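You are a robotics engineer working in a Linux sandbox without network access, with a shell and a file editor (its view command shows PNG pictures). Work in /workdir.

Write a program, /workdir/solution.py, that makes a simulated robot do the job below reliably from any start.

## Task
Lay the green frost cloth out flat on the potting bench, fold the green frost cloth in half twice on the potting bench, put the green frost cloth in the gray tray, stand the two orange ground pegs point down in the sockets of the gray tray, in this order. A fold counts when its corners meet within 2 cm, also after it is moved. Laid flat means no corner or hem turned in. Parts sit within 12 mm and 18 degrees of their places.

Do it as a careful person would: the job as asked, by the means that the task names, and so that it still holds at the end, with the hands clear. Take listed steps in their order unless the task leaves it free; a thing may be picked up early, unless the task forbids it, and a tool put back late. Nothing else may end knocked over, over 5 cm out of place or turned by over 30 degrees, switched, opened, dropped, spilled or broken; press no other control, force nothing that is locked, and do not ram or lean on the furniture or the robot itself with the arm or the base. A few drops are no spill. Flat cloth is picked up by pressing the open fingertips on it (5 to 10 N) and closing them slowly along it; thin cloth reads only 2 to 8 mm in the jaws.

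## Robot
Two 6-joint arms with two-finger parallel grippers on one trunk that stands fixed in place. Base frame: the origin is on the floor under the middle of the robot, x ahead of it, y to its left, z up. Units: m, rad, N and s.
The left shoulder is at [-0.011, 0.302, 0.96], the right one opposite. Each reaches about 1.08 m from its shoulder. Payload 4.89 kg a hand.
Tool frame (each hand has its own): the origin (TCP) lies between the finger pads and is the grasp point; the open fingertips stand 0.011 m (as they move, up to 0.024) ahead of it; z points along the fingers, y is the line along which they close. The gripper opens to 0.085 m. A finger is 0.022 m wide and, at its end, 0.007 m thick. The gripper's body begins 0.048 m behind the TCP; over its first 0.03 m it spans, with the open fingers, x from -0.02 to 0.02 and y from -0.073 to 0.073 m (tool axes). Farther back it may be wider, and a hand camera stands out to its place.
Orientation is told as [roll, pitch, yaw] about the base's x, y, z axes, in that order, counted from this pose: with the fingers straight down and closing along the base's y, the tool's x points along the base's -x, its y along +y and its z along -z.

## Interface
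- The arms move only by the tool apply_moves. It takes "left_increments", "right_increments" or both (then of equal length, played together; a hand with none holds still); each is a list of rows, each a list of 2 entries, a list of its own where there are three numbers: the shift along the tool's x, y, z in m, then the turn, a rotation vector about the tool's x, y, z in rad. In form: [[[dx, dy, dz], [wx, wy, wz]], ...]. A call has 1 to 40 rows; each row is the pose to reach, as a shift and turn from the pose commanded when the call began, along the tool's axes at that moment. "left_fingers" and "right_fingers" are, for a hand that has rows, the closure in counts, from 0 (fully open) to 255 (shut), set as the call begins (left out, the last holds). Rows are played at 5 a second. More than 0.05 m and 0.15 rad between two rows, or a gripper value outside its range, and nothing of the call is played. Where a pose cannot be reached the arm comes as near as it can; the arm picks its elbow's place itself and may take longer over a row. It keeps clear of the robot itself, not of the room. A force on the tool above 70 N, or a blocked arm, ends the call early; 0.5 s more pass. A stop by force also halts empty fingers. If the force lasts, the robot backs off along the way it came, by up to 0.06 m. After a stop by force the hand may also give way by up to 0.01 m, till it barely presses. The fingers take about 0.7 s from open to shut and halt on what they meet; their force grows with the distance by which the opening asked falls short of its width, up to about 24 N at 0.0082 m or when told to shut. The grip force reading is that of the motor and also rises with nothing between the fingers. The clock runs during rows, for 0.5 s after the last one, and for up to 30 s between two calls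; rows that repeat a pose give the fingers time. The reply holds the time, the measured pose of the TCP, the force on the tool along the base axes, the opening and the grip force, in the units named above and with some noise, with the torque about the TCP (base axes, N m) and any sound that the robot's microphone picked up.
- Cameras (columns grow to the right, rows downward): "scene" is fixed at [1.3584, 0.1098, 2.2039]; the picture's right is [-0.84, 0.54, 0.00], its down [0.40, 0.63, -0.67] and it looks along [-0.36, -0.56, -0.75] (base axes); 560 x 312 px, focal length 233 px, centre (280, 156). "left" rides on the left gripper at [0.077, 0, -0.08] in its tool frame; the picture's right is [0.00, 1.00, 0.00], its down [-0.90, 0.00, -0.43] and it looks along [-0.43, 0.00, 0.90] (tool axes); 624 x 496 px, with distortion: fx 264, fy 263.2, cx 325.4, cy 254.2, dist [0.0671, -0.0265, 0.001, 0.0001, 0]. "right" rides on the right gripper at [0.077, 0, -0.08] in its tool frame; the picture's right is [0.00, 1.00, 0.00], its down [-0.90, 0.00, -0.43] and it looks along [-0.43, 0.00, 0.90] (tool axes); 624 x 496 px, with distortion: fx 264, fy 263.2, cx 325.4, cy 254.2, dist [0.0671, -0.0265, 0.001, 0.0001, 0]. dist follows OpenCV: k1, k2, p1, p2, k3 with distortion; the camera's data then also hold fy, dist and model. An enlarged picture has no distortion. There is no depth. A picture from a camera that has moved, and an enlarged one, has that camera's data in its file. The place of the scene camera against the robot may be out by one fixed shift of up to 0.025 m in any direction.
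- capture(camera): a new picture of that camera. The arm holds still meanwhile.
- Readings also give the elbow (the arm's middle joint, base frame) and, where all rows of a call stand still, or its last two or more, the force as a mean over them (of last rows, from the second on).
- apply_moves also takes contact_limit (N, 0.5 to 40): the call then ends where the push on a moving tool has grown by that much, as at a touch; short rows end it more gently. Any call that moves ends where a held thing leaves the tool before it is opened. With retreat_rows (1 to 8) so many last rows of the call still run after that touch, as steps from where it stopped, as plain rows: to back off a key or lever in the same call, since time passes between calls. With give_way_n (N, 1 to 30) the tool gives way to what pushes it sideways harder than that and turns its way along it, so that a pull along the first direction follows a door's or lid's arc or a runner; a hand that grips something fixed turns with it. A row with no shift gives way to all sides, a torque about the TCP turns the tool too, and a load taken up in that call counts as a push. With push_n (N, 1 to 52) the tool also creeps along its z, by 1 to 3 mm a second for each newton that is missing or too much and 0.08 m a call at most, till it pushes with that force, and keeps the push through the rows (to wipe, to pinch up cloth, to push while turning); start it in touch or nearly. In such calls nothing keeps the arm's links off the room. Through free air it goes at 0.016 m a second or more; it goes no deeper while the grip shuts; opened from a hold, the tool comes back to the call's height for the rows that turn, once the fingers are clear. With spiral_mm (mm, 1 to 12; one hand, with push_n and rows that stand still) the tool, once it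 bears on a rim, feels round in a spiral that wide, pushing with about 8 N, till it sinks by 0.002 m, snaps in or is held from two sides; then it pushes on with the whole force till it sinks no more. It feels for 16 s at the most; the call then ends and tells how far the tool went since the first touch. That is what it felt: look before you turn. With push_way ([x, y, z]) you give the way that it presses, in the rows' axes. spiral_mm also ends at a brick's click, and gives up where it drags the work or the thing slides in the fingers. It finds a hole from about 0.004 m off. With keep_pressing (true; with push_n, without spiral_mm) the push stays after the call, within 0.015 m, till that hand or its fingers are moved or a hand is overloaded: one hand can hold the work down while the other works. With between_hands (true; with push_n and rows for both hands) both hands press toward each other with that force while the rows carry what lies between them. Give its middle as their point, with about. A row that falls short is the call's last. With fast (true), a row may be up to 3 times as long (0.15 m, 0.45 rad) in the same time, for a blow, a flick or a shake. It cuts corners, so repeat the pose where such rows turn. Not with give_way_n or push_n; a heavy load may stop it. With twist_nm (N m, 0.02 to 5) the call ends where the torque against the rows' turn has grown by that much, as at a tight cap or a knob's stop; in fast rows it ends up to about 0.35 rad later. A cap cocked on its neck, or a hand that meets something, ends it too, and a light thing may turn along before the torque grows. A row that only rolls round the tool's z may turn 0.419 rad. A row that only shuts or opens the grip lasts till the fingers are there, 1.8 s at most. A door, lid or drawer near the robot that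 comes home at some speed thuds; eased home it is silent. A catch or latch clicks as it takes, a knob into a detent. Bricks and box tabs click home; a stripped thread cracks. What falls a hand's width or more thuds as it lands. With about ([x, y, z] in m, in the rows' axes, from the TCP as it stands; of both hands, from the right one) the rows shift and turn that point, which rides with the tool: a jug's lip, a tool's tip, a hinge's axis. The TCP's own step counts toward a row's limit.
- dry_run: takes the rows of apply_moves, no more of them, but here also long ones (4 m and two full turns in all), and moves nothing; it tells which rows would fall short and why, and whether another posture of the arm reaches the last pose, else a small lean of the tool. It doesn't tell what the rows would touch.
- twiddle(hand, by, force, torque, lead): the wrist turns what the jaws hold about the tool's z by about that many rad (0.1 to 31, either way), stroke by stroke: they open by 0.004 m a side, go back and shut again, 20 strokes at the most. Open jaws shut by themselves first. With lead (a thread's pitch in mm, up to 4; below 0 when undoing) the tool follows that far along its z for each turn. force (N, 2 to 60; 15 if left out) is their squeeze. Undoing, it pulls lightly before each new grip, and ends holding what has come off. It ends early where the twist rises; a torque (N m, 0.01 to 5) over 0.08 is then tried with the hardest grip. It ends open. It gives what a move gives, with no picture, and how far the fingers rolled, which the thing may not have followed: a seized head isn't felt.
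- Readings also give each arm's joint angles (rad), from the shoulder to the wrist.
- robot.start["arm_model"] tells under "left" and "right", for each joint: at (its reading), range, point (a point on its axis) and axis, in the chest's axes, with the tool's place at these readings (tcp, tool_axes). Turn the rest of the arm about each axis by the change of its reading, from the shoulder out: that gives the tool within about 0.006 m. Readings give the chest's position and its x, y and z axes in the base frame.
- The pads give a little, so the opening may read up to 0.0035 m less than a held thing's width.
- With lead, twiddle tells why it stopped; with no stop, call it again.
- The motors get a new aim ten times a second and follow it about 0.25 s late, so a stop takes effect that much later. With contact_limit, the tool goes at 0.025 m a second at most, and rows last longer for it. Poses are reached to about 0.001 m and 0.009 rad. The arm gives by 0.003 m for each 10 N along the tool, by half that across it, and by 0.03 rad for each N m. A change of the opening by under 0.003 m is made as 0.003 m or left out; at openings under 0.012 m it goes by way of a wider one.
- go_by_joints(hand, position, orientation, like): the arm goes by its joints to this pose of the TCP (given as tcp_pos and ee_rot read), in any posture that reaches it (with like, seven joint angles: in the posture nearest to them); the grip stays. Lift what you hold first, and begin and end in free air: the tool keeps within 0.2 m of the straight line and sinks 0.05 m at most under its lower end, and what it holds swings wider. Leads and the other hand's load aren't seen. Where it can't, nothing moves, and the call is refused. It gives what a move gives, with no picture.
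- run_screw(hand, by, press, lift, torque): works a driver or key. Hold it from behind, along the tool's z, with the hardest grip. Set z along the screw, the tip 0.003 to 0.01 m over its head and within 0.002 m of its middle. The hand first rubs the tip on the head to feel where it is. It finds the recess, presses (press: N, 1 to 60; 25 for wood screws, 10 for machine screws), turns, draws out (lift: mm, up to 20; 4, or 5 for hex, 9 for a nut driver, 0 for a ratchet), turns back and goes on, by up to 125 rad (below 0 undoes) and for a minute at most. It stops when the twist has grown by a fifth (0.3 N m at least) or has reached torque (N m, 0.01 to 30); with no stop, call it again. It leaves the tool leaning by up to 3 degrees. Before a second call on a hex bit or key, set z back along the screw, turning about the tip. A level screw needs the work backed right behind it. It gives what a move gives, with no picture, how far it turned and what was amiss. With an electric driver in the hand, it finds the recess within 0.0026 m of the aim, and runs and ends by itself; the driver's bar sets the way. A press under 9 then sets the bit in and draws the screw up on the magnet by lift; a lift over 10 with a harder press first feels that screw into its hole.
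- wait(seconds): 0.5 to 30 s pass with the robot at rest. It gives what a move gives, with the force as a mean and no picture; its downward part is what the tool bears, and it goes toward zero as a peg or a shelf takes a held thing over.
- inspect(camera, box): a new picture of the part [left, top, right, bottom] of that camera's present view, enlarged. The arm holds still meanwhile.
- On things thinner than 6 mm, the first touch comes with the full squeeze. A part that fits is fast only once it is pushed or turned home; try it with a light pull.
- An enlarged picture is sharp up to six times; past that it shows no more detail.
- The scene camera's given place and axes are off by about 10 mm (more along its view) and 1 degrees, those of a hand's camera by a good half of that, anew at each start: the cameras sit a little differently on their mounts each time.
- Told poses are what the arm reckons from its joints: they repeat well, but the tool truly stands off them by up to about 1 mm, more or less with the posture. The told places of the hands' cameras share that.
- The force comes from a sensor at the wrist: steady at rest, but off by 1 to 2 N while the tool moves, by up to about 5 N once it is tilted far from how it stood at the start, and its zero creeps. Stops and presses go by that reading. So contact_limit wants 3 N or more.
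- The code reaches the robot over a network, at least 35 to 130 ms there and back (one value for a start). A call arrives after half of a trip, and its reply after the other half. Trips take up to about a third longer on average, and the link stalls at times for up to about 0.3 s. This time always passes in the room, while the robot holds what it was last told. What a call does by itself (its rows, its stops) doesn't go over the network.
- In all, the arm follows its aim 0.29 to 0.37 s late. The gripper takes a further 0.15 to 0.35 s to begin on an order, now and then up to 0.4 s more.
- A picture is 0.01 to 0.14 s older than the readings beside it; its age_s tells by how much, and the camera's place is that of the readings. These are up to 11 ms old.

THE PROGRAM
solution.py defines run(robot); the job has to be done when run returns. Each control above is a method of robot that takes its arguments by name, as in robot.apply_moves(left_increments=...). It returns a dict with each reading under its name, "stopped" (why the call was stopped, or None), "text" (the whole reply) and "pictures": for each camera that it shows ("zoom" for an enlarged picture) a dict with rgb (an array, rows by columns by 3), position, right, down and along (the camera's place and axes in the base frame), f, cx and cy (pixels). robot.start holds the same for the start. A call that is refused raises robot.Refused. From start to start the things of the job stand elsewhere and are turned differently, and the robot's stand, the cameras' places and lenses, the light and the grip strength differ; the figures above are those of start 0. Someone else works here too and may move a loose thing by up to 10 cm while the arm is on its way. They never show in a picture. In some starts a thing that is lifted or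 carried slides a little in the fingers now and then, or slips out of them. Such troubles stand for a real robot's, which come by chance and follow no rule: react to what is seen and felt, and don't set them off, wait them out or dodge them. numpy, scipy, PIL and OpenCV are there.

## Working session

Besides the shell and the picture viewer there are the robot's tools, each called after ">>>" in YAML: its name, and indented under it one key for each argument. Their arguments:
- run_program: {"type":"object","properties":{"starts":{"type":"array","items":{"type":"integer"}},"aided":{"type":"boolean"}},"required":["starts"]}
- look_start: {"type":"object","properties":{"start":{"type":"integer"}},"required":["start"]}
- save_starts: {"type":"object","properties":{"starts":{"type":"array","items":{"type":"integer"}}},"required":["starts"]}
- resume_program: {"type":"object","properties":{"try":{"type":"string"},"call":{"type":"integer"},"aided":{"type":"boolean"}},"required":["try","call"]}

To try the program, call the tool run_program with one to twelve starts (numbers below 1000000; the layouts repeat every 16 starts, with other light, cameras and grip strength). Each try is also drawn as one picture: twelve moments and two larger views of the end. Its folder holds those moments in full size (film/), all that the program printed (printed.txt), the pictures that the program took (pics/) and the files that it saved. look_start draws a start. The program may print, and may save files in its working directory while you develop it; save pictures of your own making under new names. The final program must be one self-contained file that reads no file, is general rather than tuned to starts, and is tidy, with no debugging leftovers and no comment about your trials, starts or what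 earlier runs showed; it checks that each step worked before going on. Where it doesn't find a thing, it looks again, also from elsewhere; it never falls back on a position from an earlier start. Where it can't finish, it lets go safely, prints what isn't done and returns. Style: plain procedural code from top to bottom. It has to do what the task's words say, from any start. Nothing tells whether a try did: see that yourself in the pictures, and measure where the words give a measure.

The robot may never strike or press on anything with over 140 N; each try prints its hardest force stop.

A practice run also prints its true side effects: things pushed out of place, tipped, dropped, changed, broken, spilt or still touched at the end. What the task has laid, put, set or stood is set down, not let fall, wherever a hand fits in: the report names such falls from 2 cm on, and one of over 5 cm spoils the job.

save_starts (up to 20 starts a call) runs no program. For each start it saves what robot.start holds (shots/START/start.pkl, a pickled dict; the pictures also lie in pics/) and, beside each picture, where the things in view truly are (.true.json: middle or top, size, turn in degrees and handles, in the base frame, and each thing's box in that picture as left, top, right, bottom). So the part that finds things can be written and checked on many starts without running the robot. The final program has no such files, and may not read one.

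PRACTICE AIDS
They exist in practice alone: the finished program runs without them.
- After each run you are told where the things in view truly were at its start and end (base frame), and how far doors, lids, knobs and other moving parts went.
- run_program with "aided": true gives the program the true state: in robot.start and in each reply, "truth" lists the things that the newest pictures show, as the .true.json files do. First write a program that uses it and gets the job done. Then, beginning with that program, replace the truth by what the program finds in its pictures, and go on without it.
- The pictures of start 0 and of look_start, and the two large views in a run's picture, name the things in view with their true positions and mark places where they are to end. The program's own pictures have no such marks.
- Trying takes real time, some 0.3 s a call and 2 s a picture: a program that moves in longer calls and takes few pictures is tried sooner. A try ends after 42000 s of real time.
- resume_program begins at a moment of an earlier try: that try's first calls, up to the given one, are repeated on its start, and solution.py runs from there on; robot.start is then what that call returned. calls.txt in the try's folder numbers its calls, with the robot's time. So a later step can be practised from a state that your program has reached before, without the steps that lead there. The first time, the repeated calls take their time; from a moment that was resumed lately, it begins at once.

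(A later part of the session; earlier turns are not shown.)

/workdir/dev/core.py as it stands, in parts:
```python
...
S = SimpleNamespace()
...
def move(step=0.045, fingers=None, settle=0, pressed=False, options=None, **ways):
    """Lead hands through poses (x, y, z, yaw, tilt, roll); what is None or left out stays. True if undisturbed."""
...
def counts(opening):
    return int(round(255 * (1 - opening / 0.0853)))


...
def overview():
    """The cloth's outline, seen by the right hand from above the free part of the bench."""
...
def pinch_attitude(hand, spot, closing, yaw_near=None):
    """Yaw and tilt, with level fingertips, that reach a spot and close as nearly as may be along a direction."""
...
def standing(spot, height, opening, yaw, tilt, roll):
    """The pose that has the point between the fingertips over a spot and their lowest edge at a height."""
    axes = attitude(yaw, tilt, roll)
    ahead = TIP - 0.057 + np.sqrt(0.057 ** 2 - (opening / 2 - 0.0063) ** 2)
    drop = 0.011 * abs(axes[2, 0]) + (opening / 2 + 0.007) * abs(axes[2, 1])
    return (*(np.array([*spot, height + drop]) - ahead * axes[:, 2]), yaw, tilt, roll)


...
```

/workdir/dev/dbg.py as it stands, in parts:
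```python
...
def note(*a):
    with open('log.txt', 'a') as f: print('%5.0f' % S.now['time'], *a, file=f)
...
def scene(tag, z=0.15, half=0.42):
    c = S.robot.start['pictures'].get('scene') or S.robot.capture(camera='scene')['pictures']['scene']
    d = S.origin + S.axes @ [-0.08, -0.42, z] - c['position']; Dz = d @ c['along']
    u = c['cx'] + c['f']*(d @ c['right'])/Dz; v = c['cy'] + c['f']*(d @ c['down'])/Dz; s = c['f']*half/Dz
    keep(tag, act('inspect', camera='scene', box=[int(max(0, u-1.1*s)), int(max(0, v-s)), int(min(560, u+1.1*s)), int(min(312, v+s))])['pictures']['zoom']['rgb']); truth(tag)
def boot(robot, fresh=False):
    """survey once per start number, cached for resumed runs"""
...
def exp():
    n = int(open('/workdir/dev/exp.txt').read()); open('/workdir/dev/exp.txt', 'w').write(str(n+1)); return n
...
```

```bash
cd /workdir; cat dev/core.py
```

```text
from types import SimpleNamespace

import cv2
import numpy as np
from scipy.ndimage import gaussian_filter1d, maximum_filter1d
from scipy.optimize import least_squares
from scipy.spatial.transform import Rotation

HANDS = ("left", "right")
DOWN = np.diag([-1.0, 1.0, -1.0])
SHORT, LONG = 0.35, 0.45
EDGE = -0.264
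TIP = 0.024
RIM = 0.063
SOCKET = (-0.157, 0.06)
FINGERS_ROW = 318
S = SimpleNamespace()


class Unfinished(Exception):
    """A step could not be done."""


# ---------------------------------------------------------------- geometry

def unit(v):
    return np.asarray(v, float) / np.linalg.norm(v)


def heading(v):
    return np.arctan2(v[1], v[0])


def along(angle):
    return np.array([np.cos(angle), np.sin(angle)])


def wrap(angle):
    return (angle + np.pi) % (2 * np.pi) - np.pi


def cross(a, b):
    return a[..., 0] * b[..., 1] - a[..., 1] * b[..., 0]


def to_bench(point):
    return S.axes.T @ (np.asarray(point) - S.origin)


def set_frame(origin, yaw):
    """Work in the frame with this origin and yaw from now on."""
    S.origin, S.axes = np.array(origin, float), Rotation.from_euler("z", yaw).as_matrix()
    S.shoulder = {h: to_bench(np.add(S.robot.start["chest position"], S.robot.start["arm_model"][h]["point"][0]))
                  for h in HANDS}
    S.aim, S.told = {}, {h: tool(h) for h in HANDS}
    for hand in HANDS:
        place, axes = tool(hand)
        S.aim[hand] = np.array([*place, heading(axes[:, 1]) - np.pi / 2, 0.0, 0.0])
        S.aim[hand][3] = wrap(S.aim[hand][3])


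def tool(hand):
    axes = Rotation.from_euler("xyz", S.now[hand + "_ee_rot"]).as_matrix() @ DOWN
    return to_bench(S.now[hand + "_tcp_pos"]), S.axes.T @ axes


def attitude(yaw=0.0, tilt=0.0, roll=0.0):
    return Rotation.from_euler("xyz", [roll, -tilt, yaw]).as_matrix() @ DOWN


def arm_span(hand, place, axes):
    """How far upper arm and forearm must stretch for a tool pose, and the arm's bearing."""
    wrist = place - 0.242 * axes[:, 2] - S.shoulder[hand]
    offset = -0.134 if hand == "left" else 0.134
    bearing = heading(wrist) - np.arcsin(np.clip(offset / np.hypot(*wrist[:2]), -1, 1))
    side = np.array([*along(bearing + np.pi / 2), 0])
    return np.linalg.norm(wrist - offset * side - 0.1 * unit(np.cross(axes[:, 2], side))), bearing


def bearing_to(hand, spot):
    return arm_span(hand, np.array([*spot[:2], 0.0]), DOWN)[1]


def reaching(hand, pose):
    """The tool's axes for a pose, leaning outward as far as the arm's length demands."""
    side = np.array([*along(bearing_to(hand, pose) + np.pi / 2), 0])
    best = None
    for lean in np.arange(0, 1.6, 0.02):
        axes = Rotation.from_rotvec(-lean * side).as_matrix() @ attitude(*pose[3:])
        span = arm_span(hand, pose[:3], axes)[0]
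        if best is None or span < best[0]:
            best = span, axes
        if span < 0.805:
            break
    return best[1]


# ------------------------------------------------------------------ motion

def act(name, **args):
    reply = getattr(S.robot, name)(**args)
    if "left_tcp_pos" in reply:
        S.now = reply
    return reply


def move(step=0.045, fingers=None, settle=0, pressed=False, options=None, **ways):
    """Lead hands through poses (x, y, z, yaw, tilt, roll); what is None or left out stays. True if undisturbed."""
    rows = {h: [S.told[h] if pressed else tool(h)] for h in ways}
    for leg in zip(*ways.values()):
        ends = {h: np.array([old if new is None else new for old, new in zip(S.aim[h], [*pose] + [None] * 6)])
                for h, pose in zip(ways, leg)}
        count = max(max(np.linalg.norm((ends[h] - S.aim[h])[:3]) / step, np.linalg.norm((ends[h] - S.aim[h])[3:]) / 0.13)
                    for h in ways)
        for share in np.linspace(0, 1, int(count) + 2)[1:]:
            poses = {h: S.aim[h] + share * (ends[h] - S.aim[h]) for h in ways}
            gaps = {h: (poses[h][:3] - rows[h][-1][0],
                        Rotation.from_matrix(rows[h][-1][1].T @ reaching(h, poses[h])).as_rotvec()) for h in ways}
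            parts = 1 + int(max(max(np.linalg.norm(shift) / 0.048, np.linalg.norm(turn) / 0.14)
                                for shift, turn in gaps.values()))
            for hand, (shift, turn) in gaps.items():
                for _ in range(parts):
                    place, axes = rows[hand][-1]
                    rows[hand].append((place + shift / parts, axes @ Rotation.from_rotvec(turn / parts).as_matrix()))
        S.aim.update(ends)
    rows = {h: way + way[-1:] * settle for h, way in rows.items()}
    for first in range(0, len(next(iter(rows.values()))) - 1, 39):
        args = dict(options or {})
        for hand, way in rows.items():
            place, axes = way[first]
            args[hand + "_increments"] = [[(axes.T @ (p - place)).tolist(),
                                           Rotation.from_matrix(axes.T @ a).as_rotvec().tolist()]
                                          for p, a in way[first + 1:first + 40]]
            S.told[hand] = way[:first + 40][-1]
            if fingers is not None:
                args[hand + "_fingers"] = fingers
        stopped = act("apply_moves", **args)["stopped"]
        if stopped or max(np.linalg.norm(tool(h)[0] - S.told[h][0]) for h in ways) > 0.012:
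            for hand in ways:
                place, axes = S.told[hand] = tool(hand)
                S.aim[hand][:3] = place
                S.aim[hand][3] += wrap(heading(axes[:, 1]) - np.pi / 2 - S.aim[hand][3])
            return False
    return True


def grip(hands, fingers, rows=2, **options):
    args = {}
    for hand in hands:
        args[hand + "_increments"] = [[[0, 0, 0], [0, 0, 0]]] * rows
        args[hand + "_fingers"] = fingers
    act("apply_moves", **args, **options)


def counts(opening):
    return int(round(255 * (1 - opening / 0.0853)))


# ------------------------------------------------------------------ seeing

def camera(picture, fix):
    """Place and axes of the camera in the working frame, with its mount's error taken out."""
    axes = S.axes.T @ np.array([picture["right"], picture["down"], picture["along"]]).T
    return to_bench(picture["position"]) + axes @ fix[:3], axes @ Rotation.from_rotvec(fix[3:]).as_matrix()


def project(picture, fix, points):
    place, axes = camera(picture, fix)
    seen = (points - place) @ axes
    x, y = (np.clip(seen[..., i] / np.maximum(seen[..., 2], 1e-3), -1.5, 1.5) for i in (0, 1))
    k1, k2, p1, p2, k3 = picture.get("dist", np.zeros(5))
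    r = x * x + y * y
    radial = 1 + k1 * r + k2 * r ** 2 + k3 * r ** 3
    x, y = x * radial + 2 * p1 * x * y + p2 * (r + 2 * x * x), y * radial + p1 * (r + 2 * y * y) + 2 * p2 * x * y
    return np.stack([picture["cx"] + picture["f"] * x, picture["cy"] + picture.get("fy", picture["f"]) * y], -1)


def top_view(picture, fix, middle, half, height, cell):
    """The picture drawn onto a level square (columns along x, rows along y), and which cells it shows."""
    ticks = np.arange(-half, half, cell)
    x, y = np.meshgrid(middle[0] + ticks, middle[1] + ticks)
    pixels = project(picture, fix, np.dstack([x, y, np.full_like(x, height)])).astype(np.float32)
    rgb = cv2.remap(np.ascontiguousarray(picture["rgb"]), pixels, None, cv2.INTER_CUBIC)
    shown = (pixels > 1).all(-1) & (pixels < np.array(picture["rgb"].shape[1::-1]) - 2).all(-1)
    return SimpleNamespace(rgb=rgb, shown=shown, pixels=pixels, corner=np.array(middle[:2]) - half, cell=cell, x=x, y=y)


def logs_of(view):
    return np.log(cv2.GaussianBlur(view.rgb.astype(np.float32), (0, 0), 1.0) + 6).transpose(2, 0, 1)


def green_of(view):
    """Cells that are greener than the bench round them, in light or shade."""
    red, green, blue = logs_of(view)
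    tint = green - (red + blue) / 2
    ground = np.median(np.append(tint[view.shown & (tint < 0.12)], 0.02))
    mask = ((tint > ground + 0.075) & (green > red - 0.05) & view.shown).astype(np.uint8)
    return cv2.morphologyEx(cv2.medianBlur(mask, 3), cv2.MORPH_CLOSE, np.ones((3, 3)))


def outline_of(view, mask):
    """The largest patch's border, counterclockwise, a point every millimetre; None without one."""
    borders = cv2.findContours(mask, cv2.RETR_EXTERNAL, cv2.CHAIN_APPROX_NONE)[0]
    border = max(borders, key=cv2.contourArea, default=None)
    if border is None or cv2.contourArea(border) * view.cell ** 2 < 0.0004:
        return None
    line = gaussian_filter1d(border[:, 0] * view.cell + view.corner, 1.0, axis=0, mode="wrap")
    line = line if cross(line, np.roll(line, -1, 0)).sum() > 0 else line[::-1]
    length = np.concatenate([[0], np.cumsum(np.linalg.norm(np.diff(line, axis=0), axis=1))])
    return np.stack([np.interp(np.arange(0, length[-1], 0.001), length, line[:, i]) for i in (0, 1)], 1)


def straight_run(line):
    """How many millimetres of a line run straight from its start."""
    for length in range(10, min(len(line) // 2, 600), 5):
        if np.abs(cross(line[:length] - line[0], unit(line[length] - line[0]))).max() > 0.0012 + 0.000025 * length:
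            break
    return length


def corners_of(line):
    """The outline's points that may be corners of the cloth, with their inward direction and a merit."""
    back, ahead = line - np.roll(line, 16, 0), np.roll(line, -16, 0) - line
    turn = np.arctan2(cross(back, ahead), (back * ahead).sum(1))
    found = []
    for index in np.flatnonzero((turn > 0.9) & (turn == maximum_filter1d(turn, 25, mode="wrap"))):
        onward = np.roll(line, -index, 0)
        sides = onward[4:], onward[::-1][3:]
        a, b = (unit(side[12:20].mean(0) - side[:8].mean(0)) for side in sides)
        angle = np.arctan2(cross(a, b), a @ b)
        if not 0.3 < angle < 2.4:
            continue
        tip = sides[0][:20].mean(0) + a * cross(sides[1][:20].mean(0) - sides[0][:20].mean(0), b) / cross(a, b)
        blunt = np.linalg.norm(line - tip, axis=1).min() * np.tan(angle / 2)
        runs = [straight_run(side) / 1000 for side in sides]
        merit = -abs(angle - 1.55) / 0.25 - max(0, blunt - 0.0012) / 0.001 + np.log(min(*runs, 0.08) / 0.02)
        found.append(SimpleNamespace(place=tip if blunt < 0.003 and angle > 1.1 else line[index], inward=unit(a + b),
                                     index=index, angle=angle, blunt=blunt, runs=runs, merit=merit))
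    return found


def pegs_in(view):
    """The orange pegs lying in a view: the middle of each and the way its point shows."""
    red, green, blue = logs_of(view)
    found = []
    for level in (0.45, 0.52, 0.6, 0.7, 0.85):
        labels = cv2.connectedComponents(((red - blue > level) & (red - green > level / 4) & view.shown).astype(np.uint8))[1]
        for label in np.flatnonzero(np.abs(np.bincount(labels.ravel()) * view.cell ** 2 - 0.0018) < 0.0009):
            cells = np.stack([view.x[labels == label], view.y[labels == label]], 1)
            middle = cells.mean(0)
            way = np.linalg.svd(cells - middle, full_matrices=False)[2][0]
            run, side = (cells - middle) @ way, cross(way, cells - middle)
            place = middle + way * (run.max() + run.min()) / 2
            if (0.088 < np.ptp(run) < 0.115 and 0.02 < np.ptp(side) < 0.042
                    and all(np.linalg.norm(place - peg.place) > 0.02 for peg in found)):
                found.append(SimpleNamespace(place=place, way=way * np.sign(run.max() + run.min())))
    return found


def tray_in(view):
    """The tray's middle, yaw and sockets in a view drawn at the height of its rim; None if it does not show."""
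    shade = np.log(cv2.cvtColor(view.rgb, cv2.COLOR_RGB2GRAY).astype(np.float32) + 10)
    shade = cv2.GaussianBlur(shade, (0, 0), 0.0006 / view.cell)

    def at(points):
        cells = ((points - view.corner) / view.cell).astype(np.float32)
        return cv2.remap(shade, cells, None, cv2.INTER_LINEAR, borderMode=cv2.BORDER_REPLICATE)

    grid = np.dstack([view.x, view.y])
    rings = sum(np.tanh((at(grid + 0.012 * way) - at(grid + 0.0085 * way)) / 0.2)
                for way in along(np.arange(16) * np.pi / 8).T) / 16 * view.shown
    rings = cv2.GaussianBlur(rings.astype(np.float32), (0, 0), 0.0007 / view.cell)
    peaks = (rings == cv2.dilate(rings, np.ones((15, 15)))) & (rings > 0.35)
    order = np.argsort(-rings[peaks])[:25]
    best = (0.9, None)
    for left, left_merit in zip(grid[peaks][order], rings[peaks][order]):
        for right, right_merit in zip(grid[peaks][order], rings[peaks][order]):
            if abs(np.linalg.norm(left - right) - 2 * SOCKET[1]) < 0.006:
                across = unit(left - right)
                ahead = np.array([across[1], -across[0]])
                middle = (left + right) / 2 - SOCKET[0] * ahead
                walls = middle + np.array([np.outer(np.linspace(-0.13, 0.0, 30), ahead) + side * 0.122 * across
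                                           for side in (1, -1)])
                rim = np.tanh(np.ptp([at(walls + shift * across) for shift in np.linspace(-0.004, 0.004, 7)], axis=0) / 0.3)
                merit = min(left_merit, right_merit) + rim.mean(1).min()
                if merit > best[0]:
                    best = merit, SimpleNamespace(middle=middle, yaw=heading(ahead), sockets=[left, right], merit=merit)
    return best[1]


def landmarks(picture):
    """Distinct spots on the bench in a picture: their rays in the camera's axes, looks and bearings."""
    place, axes = camera(picture, np.zeros(6))
    view = top_view(picture, np.zeros(6), place, 1.3 * place[2], 0.0, place[2] / 300)
    usable = (cv2.erode(view.shown.astype(np.uint8), np.ones((9, 9))) > 0) & (view.pixels[..., 1] < FINGERS_ROW)
    usable &= (view.x > EDGE) & (view.x < 0.2) & (view.y > -0.75)
    keys, looks = cv2.SIFT_create(2000, contrastThreshold=0.006).detectAndCompute(
        cv2.cvtColor(view.rgb, cv2.COLOR_RGB2GRAY), usable.astype(np.uint8))
    spots = np.array([[*((np.array(k.pt) - 0.25) * view.cell + view.corner), 0] for k in keys]).reshape(-1, 3)
    return SimpleNamespace(spots=spots, rays=(spots - place) @ axes, looks=looks, angles=np.radians([k.angle for k in keys]))


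def mount_error(pictures):
    """The camera's shift and turn on its mount that make the pictures agree, and how many spots bear it out."""
    marks, pairs = [landmarks(p) for p in pictures], []
    for i, a in enumerate(marks):
        for j, b in enumerate(marks[:i]):
            if min(len(a.spots), len(b.spots)) > 1:
                same = np.array([(m.queryIdx, m.trainIdx) for m, n in cv2.BFMatcher().knnMatch(a.looks, b.looks, k=2)
                                 if m.distance < 0.8 * n.distance], int).reshape(-1, 2).T
                same = same[:, (np.linalg.norm(a.spots[same[0]] - b.spots[same[1]], axis=1) < 0.04)
                            & (np.cos(a.angles[same[0]] - b.angles[same[1]]) > 0.9)]
                pairs.append(((i, a.rays[same[0]]), (j, b.rays[same[1]])))

    def misses(fix):
        cameras, gaps = [camera(p, fix) for p in pictures], [0.05 * fix]
        for pair in pairs:
            ends = []
            for index, rays in pair:
                place, rays = cameras[index][0], rays @ cameras[index][1].T
                ends.append(place[:2] - rays[:, :2] * place[2] / rays[:, 2:])
            gaps.append((ends[0] - ends[1]).ravel())
        return np.concatenate(gaps)

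    fix = np.zeros(6)
    for scale in (0.01, 0.003, 0.001, 0.0005):
        fix = least_squares(misses, fix, loss="cauchy", f_scale=scale, x_scale=0.01).x
    return fix, (np.abs(misses(fix)[6:]).reshape(-1, 2).max(1) < 0.001).sum()


def snap(hand):
    return act("capture", camera=hand)["pictures"][hand]


def zoom(hand, middle, half, height=0.002, cell=0.001):
    """A sharp top view of a square on the bench, from where the hand stands."""
    lens = dict(S.lens[hand])
    place, axes = tool(hand)
    lens.update(position=S.origin + S.axes @ (place + axes @ S.mount[hand][0]),
                **dict(zip(("right", "down", "along"), (S.axes @ axes @ S.mount[hand][1]).T)))
    pixels = project(lens, S.fix[hand], np.array([[middle[0] + a, middle[1] + b, height]
                                                  for a in (-half, 0, half) for b in (-half, 0, half)]))
    low, high = np.maximum(pixels.min(0), 0), np.minimum(pixels.max(0), [lens["rgb"].shape[1], FINGERS_ROW])
    picture = act("inspect", camera=hand, box=[int(v) for v in (*low, *high)])["pictures"]["zoom"]
    return top_view(picture, S.fix[hand], middle, half, height, cell)


def eye_pose(hand, eye, *angles):
    """The pose that puts the hand's camera at a place."""
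    return (*(np.array(eye) - attitude(*angles) @ S.mount[hand][0]), *angles, *[0] * (3 - len(angles)))


# ------------------------------------------------------------------ survey

def wake(robot):
    S.robot, S.now = robot, robot.start
    set_frame((0, 0, 0.8), 0.0)
    S.lens = {h: robot.start["pictures"][h] for h in HANDS}
    S.fix = {h: np.zeros(6) for h in HANDS}
    S.mount = {}
    for hand in HANDS:
        (place, axes), (eye, eye_axes) = tool(hand), camera(S.lens[hand], S.fix[hand])
        S.mount[hand] = axes.T @ (eye - place), axes.T @ eye_axes


def find_kit():
    """Take the bench's frame roughly from the two pegs, seen from high above."""
    for ahead, aside, yaw in ((0.5, 0.0, 0.0), (0.6, 0.15, 0.3), (0.42, -0.15, -0.3), (0.65, -0.1, 0.0)):
        move(left=[(ahead, aside + 0.25, 0.47, yaw)], right=[(ahead, aside - 0.3, 0.47, yaw)], fingers=0, settle=1)
        for hand in HANDS:
            pegs = pegs_in(top_view(snap(hand), S.fix[hand], (0.6, 0.0), 0.8, 0.022, 0.002))
            for a in pegs:
                for b in pegs:
                    gap = b.place - a.place
                    if 0.1 < np.linalg.norm(gap) < 0.18 and a.way @ b.way < -0.9 and cross(a.place, gap) > 0:
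                        yaw = heading(gap) - np.pi / 2
                        set_frame((*((a.place + b.place) / 2 + 0.227 * along(yaw)), S.origin[2]), yaw)
                        return
    raise Unfinished("the pegs and the tray were not found")


def survey():
    """Measure the bench's height, the cameras' mounts and the tray, whose middle becomes the frame's origin."""
    find_kit()
    move(left=[(-0.21, 0.2, 0.3, 0.0), (None, None, 0.055)], right=[(-0.05, -0.45, 0.4, 0.0), ()], fingers=255)
    if move(left=[(None, None, -0.02)], step=0.01, options={"contact_limit": 4}):
        raise Unfinished("the bench was not felt")
    S.origin[2] += tool("left")[0][2] - TIP
    S.aim["left"][2] = TIP
    move(left=[(None, None, 0.25)])
    eyes = {"left": (-0.2, 0.06, 0.32), "right": (-0.1, -0.45, 0.32)}
    pictures = {h: [] for h in HANDS}
    for angles in ((1.0, -0.2, 0.0), (0.0, -0.2, 0.4), (0.0, -0.2, -0.4), (-0.9, -0.2, 0.0), (0.0, 0.1, 0.0)):
        move(**{h: [eye_pose(h, eyes[h], *angles)] for h in HANDS}, fingers=0, settle=2)
        for hand in HANDS:
            pictures[hand].append(snap(hand))
    for hand in HANDS:
        S.fix[hand], support = mount_error(pictures[hand])
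        note('fix', hand, (S.fix[hand] * 1000).round(1), support)
    tray = find_tray()
    set_frame(S.origin + S.axes @ [*tray.middle, 0], heading(S.axes[:, 0]) + tray.yaw)


def find_tray():
    for x, y, z, yaw in ((-0.2, 0.0, 0.32, 0.0), (-0.17, 0.06, 0.36, 0.4), (-0.25, -0.05, 0.42, -0.3)):
        move(left=[eye_pose("left", (x, y, z), yaw, 0.0)], fingers=0, settle=1)
        tray = tray_in(zoom("left", (-0.1, 0.0), 0.2, RIM, 0.0007))
        if tray:
            return tray
    raise Unfinished("the tray was not found")


# ------------------------------------------------------------------- cloth

def overview():
    """The cloth's outline, seen by the right hand from above the free part of the bench."""
    eye = np.array([max(-0.2, S.shoulder["right"][0] + 0.45), -0.45, 0.5])
    move(right=[(None, None, max(S.aim["right"][2], 0.15)),
                eye_pose("right", eye, 0.0, np.arctan2(-0.06 - eye[0], eye[2]) - 0.22)], fingers=0, settle=1)
    view = zoom("right", (-0.04, -0.47), 0.36)
    line = outline_of(view, green_of(view))
    shown('over', view, line)
    return line


def pinch_attitude(hand, spot, closing, yaw_near=None):
    """Yaw and tilt, with level fingertips, that reach a spot and close as nearly as may be along a direction."""
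    bearing, options = bearing_to(hand, spot), []
    for half_turn in (0, np.pi):
        for skew in np.arange(-0.8, 0.81, 0.1):
            yaw = bearing + wrap(heading(closing) - np.pi / 2 + half_turn + skew - bearing)
            for tilt in np.arange(-0.8, 0.56, 0.1):
                cost = 2 * abs(skew) + abs(tilt) + 0.15 * abs(yaw - (bearing if yaw_near is None else yaw_near))
                options.append((cost, yaw, tilt))
    for _, yaw, tilt in sorted(options):
        if abs(yaw - bearing) < 2.8 and arm_span(hand, np.array([*spot, 0.04]), attitude(yaw, tilt))[0] < 0.808:
            return yaw, tilt
    return None


def tips_at(spot, height, yaw, tilt, roll=0.0):
    """The pose that has the shut fingertips at a height over a spot."""
    return (*(np.array([*spot, height]) - TIP * attitude(yaw, tilt, roll)[:, 2]), yaw, tilt, roll)


def holds(hand):
    return S.now[hand + "_opening"] > 0.0007


def rise(hand, heights, **options):
    """Go straight up by these heights, counted from the commanded pose."""
    up = tool(hand)[1][2]
    act("apply_moves", **{hand + "_increments": [[(up * h).tolist(), [0, 0, 0]] for h in heights]}, **options)
    S.aim[hand][:3] = tool(hand)[0]


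def pinch(hand, spot, yaw, tilt, opening, roll=0.0, press=0.002, above=0.015):
    """Press the open fingertips on the cloth, close them along it and lift a little."""
    move(**{hand: [tips_at(spot, above, yaw, tilt, roll)]}, fingers=counts(opening), settle=1)
    f0 = S.now[hand + "_force"][2]
    move(**{hand: [tips_at(spot, -0.015, yaw, tilt, roll)]}, step=0.01, options={"contact_limit": 4})
    f1 = S.now[hand + "_force"][2]
    rise(hand, [-press])
    note('   pinch z %.4f' % tool(hand)[0][2], 'F %.0f %.0f' % (f1 - f0, S.now[hand + "_force"][2] - f0))
    rise(hand, [0, 0.008, 0.016], **{hand + "_fingers": 255})
    return holds(hand)


def take_corner(hand, place, inward, deep=0.014, yaw_near=None, press=0.002, slope=0.07):
    """Pinch a corner or hem: the outer finger lands on the bench beside it, the inner one on the cloth."""
    yaw, tilt = pinch_attitude(hand, place, inward, yaw_near)
    roll = slope * np.sign(along(yaw + np.pi / 2) @ inward)
    return pinch(hand, place + deep * inward, yaw, tilt, 2 * deep + 0.01, roll, press)


def standing(spot, height, opening, yaw, tilt, roll):
    """The pose that has the point between the fingertips over a spot and their lowest edge at a height."""
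    axes = attitude(yaw, tilt, roll)
    ahead = TIP - 0.057 + np.sqrt(0.057 ** 2 - (opening / 2 - 0.0063) ** 2)
    drop = 0.011 * abs(axes[2, 0]) + (opening / 2 + 0.007) * abs(axes[2, 1])
    return (*(np.array([*spot, height + drop]) - ahead * axes[:, 2]), yaw, tilt, roll)


def astride(hold, opening, height):
    """The pose with the inner finger on the cloth at the hold's depth and the outer one on the bench."""
    roll = hold.side * 0.001 * hold.layers / (hold.depth + 0.015)
    return standing(hold.place + (hold.depth - opening / 2) * hold.inward, height, opening, hold.yaw, hold.tilt, roll)


def hold_at(hand, place, inward, layers=1, depth=0.05, yaw_near=None):
    yaw, tilt = pinch_attitude(hand, place, inward, yaw_near)
    return SimpleNamespace(place=np.array(place[:2]), inward=inward, layers=layers, depth=depth, yaw=yaw, tilt=tilt,
                           side=np.sign(along(yaw + np.pi / 2) @ inward))


def gather(holds_, gap=0.008, press=0.002, stages=3):
    """Press the open fingertips astride the hem and sweep it up against the inner finger."""
    wide = max(hold.depth for hold in holds_.values()) + gap
    move(**{h: [astride(hold, wide, 0.03)] for h, hold in holds_.items()}, fingers=counts(wide))
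    free = {h: (S.now[h + "_force"][2], np.array(S.now[h + "_ft_torque"])) for h in holds_}
    move(**{h: [astride(hold, wide, -press)] for h, hold in holds_.items()}, step=0.012, settle=1)
    for opening in np.linspace(wide, 0, stages + 1)[1:]:
        note('   F', [(round(S.now[h + "_force"][2] - free[h][0]), round(float(cross(holds_[h].inward, (S.axes.T @ (free[h][1] - S.now[h + "_ft_torque"]))[:2]) / (opening / 2 + 0.013)), 1)) for h in holds_])
        lift = [0.004, 0.012] if opening == 0 else []
        move(**{h: [astride(hold, opening, z) for z in [-press] * (2 if lift else 1) + lift] for h, hold in holds_.items()},
             fingers=counts(opening), pressed=True)
    return all(holds(h) for h in holds_)
```

```bash
cd /workdir; cat dev/dbg.py; cat dev/mk.sh; cat dev/v.sh; cat dev/x8.py
```

```text
# ---- development hooks
import os, re, time, pickle
T0 = time.time(); D = SimpleNamespace(k=0, truth=None)
N = int((re.findall(r'start(\d+)', os.getcwd()) or ['7'])[-1])
np.set_printoptions(suppress=True, linewidth=200)
def note(*a):
    with open('log.txt', 'a') as f: print('%5.0f' % S.now['time'], *a, file=f)
_act = act
def act(name, **args):
    r = _act(name, **args)
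    for x in r.get('truth') or []:
        if x['name'] == 'green frost cloth': D.truth = x
    if r.get('stopped') and 'as much as was asked' not in r['stopped']: note('  STOP', r['stopped'][:110])
    D.text = r.get('text', '')
    return r
_move = move
def move(*a, **k):
    ok = _move(*a, **k)
    if not ok and not S.now['stopped']: note('  SHORT', {h: (tool(h)[0].round(2), np.array(k[h][-1])) for h in HANDS if h in k}, [l for l in D.text.split('\n') if 'row' in l or 'reach' in l][:2])
    return ok
def ks():
    return np.array([to_bench(p) for p in D.truth['own_corners']])
def truth(tag=''):
    if D.truth: note(tag, 'open', D.truth['lies_open'], str((ks()*1000).round().astype(int).tolist()).replace(' ', ''))
def keep(tag, rgb):
    D.k += 1; cv2.imwrite('%02d_%s.jpg' % (D.k, tag), rgb[..., ::-1], [cv2.IMWRITE_JPEG_QUALITY, 90])
def shown(tag, view, line=None, marks=()):
    im = view.rgb.copy(); c = lambda p: tuple(((np.array(p[:2])-view.corner)/view.cell).round().astype(int))
    if D.truth:
        for i, q in enumerate(ks()): cv2.circle(im, c(q), 7, (255, 255, 0), 2)
    for q in marks: cv2.drawMarker(im, c(q), (255, 0, 0), cv2.MARKER_CROSS, 16, 2)
    if tag.startswith('over'): im = im[40:-40, 20:-110]; truth(tag)
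    keep(tag, im.transpose(1, 0, 2)[::-1, ::-1].copy())
def scene(tag, z=0.15, half=0.42):
    c = S.robot.start['pictures'].get('scene') or S.robot.capture(camera='scene')['pictures']['scene']
    d = S.origin + S.axes @ [-0.08, -0.42, z] - c['position']; Dz = d @ c['along']
    u = c['cx'] + c['f']*(d @ c['right'])/Dz; v = c['cy'] + c['f']*(d @ c['down'])/Dz; s = c['f']*half/Dz
    keep(tag, act('inspect', camera='scene', box=[int(max(0, u-1.1*s)), int(max(0, v-s)), int(min(560, u+1.1*s)), int(min(312, v+s))])['pictures']['zoom']['rgb']); truth(tag)
def boot(robot, fresh=False):
    """survey once per start number, cached for resumed runs"""
    f = '/workdir/dev/cal/%d.pkl' % N
    if os.path.exists(f) and not fresh:
        c = pickle.load(open(f, 'rb')); S.robot = robot; S.now = robot.start if 'left_tcp_pos' in robot.start else robot.wait(seconds=0.5)
        S.lens, S.fix, S.mount = c['lens'], c['fix'], c['mount']; set_frame(c['origin'], c['yaw'])
    else:
        if 'left' not in robot.start.get('pictures', {}):
            robot.start['pictures'] = {h: robot.capture(camera=h)['pictures'][h] for h in HANDS + ('scene',)}
        wake(robot); survey(); cache()
def cache():
    note('frame', S.origin.round(4), np.degrees(heading(S.axes[:, 0])).round(2))
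    os.makedirs('/workdir/dev/cal', exist_ok=True)
    pickle.dump(dict(lens=S.lens, fix=S.fix, mount=S.mount, origin=S.origin, yaw=heading(S.axes[:, 0])), open('/workdir/dev/cal/%d.pkl' % N, 'wb'))
def exp():
    n = int(open('/workdir/dev/exp.txt').read()); open('/workdir/dev/exp.txt', 'w').write(str(n+1)); return n
def tips(hand, i=None):
    act('inspect', camera=hand, box=[255, 265, 395, 376])
    K = ks() - tool(hand)[0]; near = np.argsort(np.linalg.norm(K, axis=1))[:2]
    note(hand, 'open', S.now[hand+'_opening'], {int(i): (K[i]*1000).round().astype(int).tolist() for i in near if np.linalg.norm(K[i]) < 0.08})
def scene2(tag, p, half):
    c = S.scenecam = getattr(S, 'scenecam', None) or S.robot.start['pictures'].get('scene') or S.robot.capture(camera='scene')['pictures']['scene']
    d = S.origin + S.axes @ p - c['position']; Dz = d @ c['along']
    u = c['cx'] + c['f']*(d @ c['right'])/Dz; v = c['cy'] + c['f']*(d @ c['down'])/Dz; s = c['f']*half/Dz
    keep(tag, act('inspect', camera='scene', box=[int(max(0, u-s)), int(max(0, v-s)), int(min(560, u+s)), int(min(312, v+s))])['pictures']['zoom']['rgb']); truth(tag)
#!/bin/sh
cd /workdir; cat dev/core.py dev/dbg.py $(for x in "$@"; do echo dev/$x.py; done) > solution.py; python3 -m py_compile solution.py
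#!/bin/sh
# v.sh RUNGLOB pattern cols height : equal-height montage
cd /workdir; python3 - "$@" <<'P'
import sys, glob, re, os, cv2, numpy as np
run, pat, cols, H = sys.argv[1], sys.argv[2], int(sys.argv[3]), int(sys.argv[4])
ds = sorted(glob.glob('runs/%s_start*' % run), key=lambda d: (d[:8], int(re.search(r'start(\d+)', d).group(1))))
if len(sys.argv) > 5: ds = [d for d in ds if re.search(r'start(\d+)', d).group(1) in sys.argv[5].split(',')]
rows = []
for d in ds:
    ims = []
    for f in sorted(glob.glob(d+'/*.jpg')):
        if re.search(pat, os.path.basename(f)):
            im = cv2.imread(f); im = cv2.resize(im, (im.shape[1]*H//im.shape[0], H), interpolation=cv2.INTER_AREA)
            cv2.putText(im, d[5:8]+'/'+f.split('_start')[1][:-4], (3, 13), 0, 0.42, (0, 255, 255), 1); ims.append(im)
    rows.append(ims)
if cols < 0: rows = [sum(rows, [])]; cols = -cols
rows = [np.hstack(r[i:i+cols]) for r in rows for i in range(0, len(r), cols)]
W = max(r.shape[1] for r in rows)
out = np.vstack([np.pad(r, ((0, 0), (0, W-r.shape[1]), (0, 0))) for r in rows]); cv2.imwrite('dev/m.png', out); print(out.shape)
P
def outline_corners(line):
    return {k: line[np.argmax(line @ np.array(d))] for k, d in dict(nl=(-1, 1), nr=(-1, -1), fl=(1, 1), fr=(1, -1)).items()}
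def arc(p, q, h, y0, y1, end=0.014, n=10):
    return [(*(p + (q-p)*(1-np.cos(np.pi*s))/2), TIP + end + h*np.sin(np.pi*s), y0+(y1-y0)*s, 0, 0) for s in np.linspace(0, 1, n+1)[1:]]
def run(robot):
    boot(robot); e = exp(); note('exp', e)
    C = outline_corners(overview())
    s = 0.45; depth = (0.05, 0.035, 0.05)[e]
    p, q = C['nl']+s*(C['fl']-C['nl']), C['nr']+s*(C['fr']-C['nr']); d = unit(q-p)
    H = hold_at('right', p, d, 2, depth, yaw_near=0.0)
    move(right=[astride(H, 0.06, 0.12)]); gather({'right': H}); tips('right')
    if e == 0:
        move(right=[(None, -0.3, 0.2, None, 0, 0), (None, -0.4, 0.36), (-0.2, -0.42, 0.47), (-0.25, -0.42, 0.47, H.yaw+np.pi/2)], settle=5); scene('hang', 0.2, 0.33)
        move(right=[(-0.25, None, 0.43), (-0.19, None, 0.385), (-0.11, None, 0.3), (-0.02, None, 0.2)], step=0.025, settle=1); scene('a', 0.08, 0.27)
        keep('eye', snap('right')['rgb']); x = ks()[3][0]
        move(right=[(x+0.2, None, 0.19), (x+0.12, None, 0.11), (x+depth, None, 0.038)], step=0.025, settle=1); scene('c', 0.05, 0.27)
        move(right=[(x+depth-0.03,)], fingers=counts(0.075), settle=2)
    else:
        w = arc(p+depth*d, q-(depth-0.005)*d, 0.15, H.yaw, H.yaw, end=(0, 0.014, 0.035)[e])
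        move(right=w, step=0.03, settle=1); scene('c', 0.05, 0.27)
        if e == 1: grip(['right'], counts(0.075), rows=3)
        else:
            grip(['right'], counts(0.085), rows=3); scene('o', 0.05, 0.27)
            move(right=[(None, None, 0.028), (*(q+0.05*d), 0.028)], step=0.02)
    move(right=[(None, None, 0.12)]); overview()
```

```bash
cd /workdir; cat > dev/x9.py <<'E'
def outline_corners(line):
    return {k: line[np.argmax(line @ np.array(d))] for k, d in dict(nl=(-1, 1), nr=(-1, -1), fl=(1, 1), fr=(1, -1)).items()}
def slide(hand, start, end, closing, opening=0.0, press=0.001):
    yaw, tilt = pinch_attitude(hand, max(start, end, key=lambda p: np.linalg.norm(p - S.shoulder[hand][:2])), closing)
    at = lambda p, z: standing(p, z, opening, yaw, tilt, 0.0)
    move(**{hand: [at(start, 0.08), at(start, 0.02)]}, fingers=counts(opening)); f = np.array(S.now[hand+'_force'])
    move(**{hand: [at(start, -press)]}, step=0.012, settle=1); note('F', (S.now[hand+'_force']-f).round(1))
    move(**{hand: [at(end, -press)]}, step=0.015, pressed=True); note('F', (S.now[hand+'_force']-f).round(1))
    move(**{hand: [at(end, 0.08)]})
def run(robot):
    boot(robot); e = exp(); note('exp', e)
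    C = outline_corners(overview())
    p = (C['fl']+C['fr'])/2 - [0.025, 0]
    slide('right', p, p+[0.12, 0], np.array([0, 1.0]), 0.085)
    C = outline_corners(overview()); scene('a', 0.0, 0.35)
    for k, d, o in (('nr', (-0.07, 0), (1, 1)), ('nl', (-0.10, 0), (1, -1)), ('nr', (-0.04, -0.01), (1, 1))):
        p = C[k] + 0.02*np.array(o)
        slide('right', p, p+d, np.array([0, 1.0]), 0.0)
        C = outline_corners(overview())
    scene('b', 0.0, 0.35)
E
echo 0 > dev/exp.txt; dev/mk.sh x9
```

```text
(no output)
```

>>> resume_program:
  try: "015_start7"
  call: 76
  aided: true

```text
start 7: the program ran to its end; ended at 192 s after 30 calls; force stops 0; side effects: none; picture: runs/031_start7/film.png
truly, at the start (base frame, m): green frost cloth middle [0.577, -0.203, 0.823], its own corners [[0.554, -0.091, 0.801], [0.471, -0.19, 0.806], [0.66, -0.313, 0.801], [0.695, -0.164, 0.801]], 23% lying open; gray tray top [0.714, 0.2, 0.817], turned -90.0 degrees; orange ground peg middle [0.487, 0.268, 0.82], turned 180.0 degrees; orange ground peg middle [0.487, 0.132, 0.82], turned 0.0 degrees; frost kit board middle [0.662, 0.2, 0.806], turned -90.0 degrees; gray tray middle [0.701, 0.2, 0.838], turned -90.0 degrees; small spray bottle middle [0.77, -0.585, 0.912], turned 110.0 degrees
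truly, at the end (base frame, m): green frost cloth middle [0.667, -0.208, 0.801], its own corners [[0.478, 0.011, 0.809], [0.845, 0.026, 0.801], [0.858, -0.427, 0.802], [0.484, -0.438, 0.809]], 100% lying open; gray tray top [0.714, 0.2, 0.817], turned -90.0 degrees; orange ground peg middle [0.487, 0.268, 0.82], turned 180.0 degrees; orange ground peg middle [0.487, 0.132, 0.82], turned 0.0 degrees; frost kit board middle [0.662, 0.2, 0.806], turned -90.0 degrees; gray tray middle [0.701, 0.2, 0.838], turned -90.0 degrees
truly, parts that move: small spray bottle trigger turns from 0 (shut) to 20 (open) degrees: -0 at the start, -0 to -0 on the way, -0 at the end
```

```bash
cd /workdir; cat runs/031_start7/log.txt; dev/v.sh 031 . 4 400
```

```text
  148 exp 0
  149 over open 0.97 [[-238,-204,18],[117,-169,1],[143,-622,2],[-232,-640,9]]
  154 F [-1.   0.7  5.2]
  156 F [-3.4 -0.8  5.7]
  161 over open 0.97 [[-131,-202,15],[230,-170,1],[249,-622,2],[-123,-627,9]]
  161 a open 0.97 [[-131,-202,15],[230,-170,1],[249,-622,2],[-123,-627,9]]
  165 F [0.1 0.3 3.6]
  167 F [3.4 0.3 6.5]
  171 over open 0.99 [[-131,-187,15],[232,-216,1],[180,-664,2],[-191,-623,9]]
  175 F [-1.4 -0.9  8.1]
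  177 F [3.9 0.3 6.4]
  182 over open 0.99 [[-231,-186,8],[139,-152,1],[173,-604,3],[-191,-632,9]]
  186 F [-0.5  0.4  1.8]
  187 F [4.3 1.8 8.6]
  191 over open 1.0 [[-233,-189,9],[134,-175,1],[146,-628,2],[-228,-638,9]]
  191 b open 1.0 [[-233,-189,9],[134,-175,1],[146,-628,2],[-228,-638,9]]
(800, 2016, 3)
```

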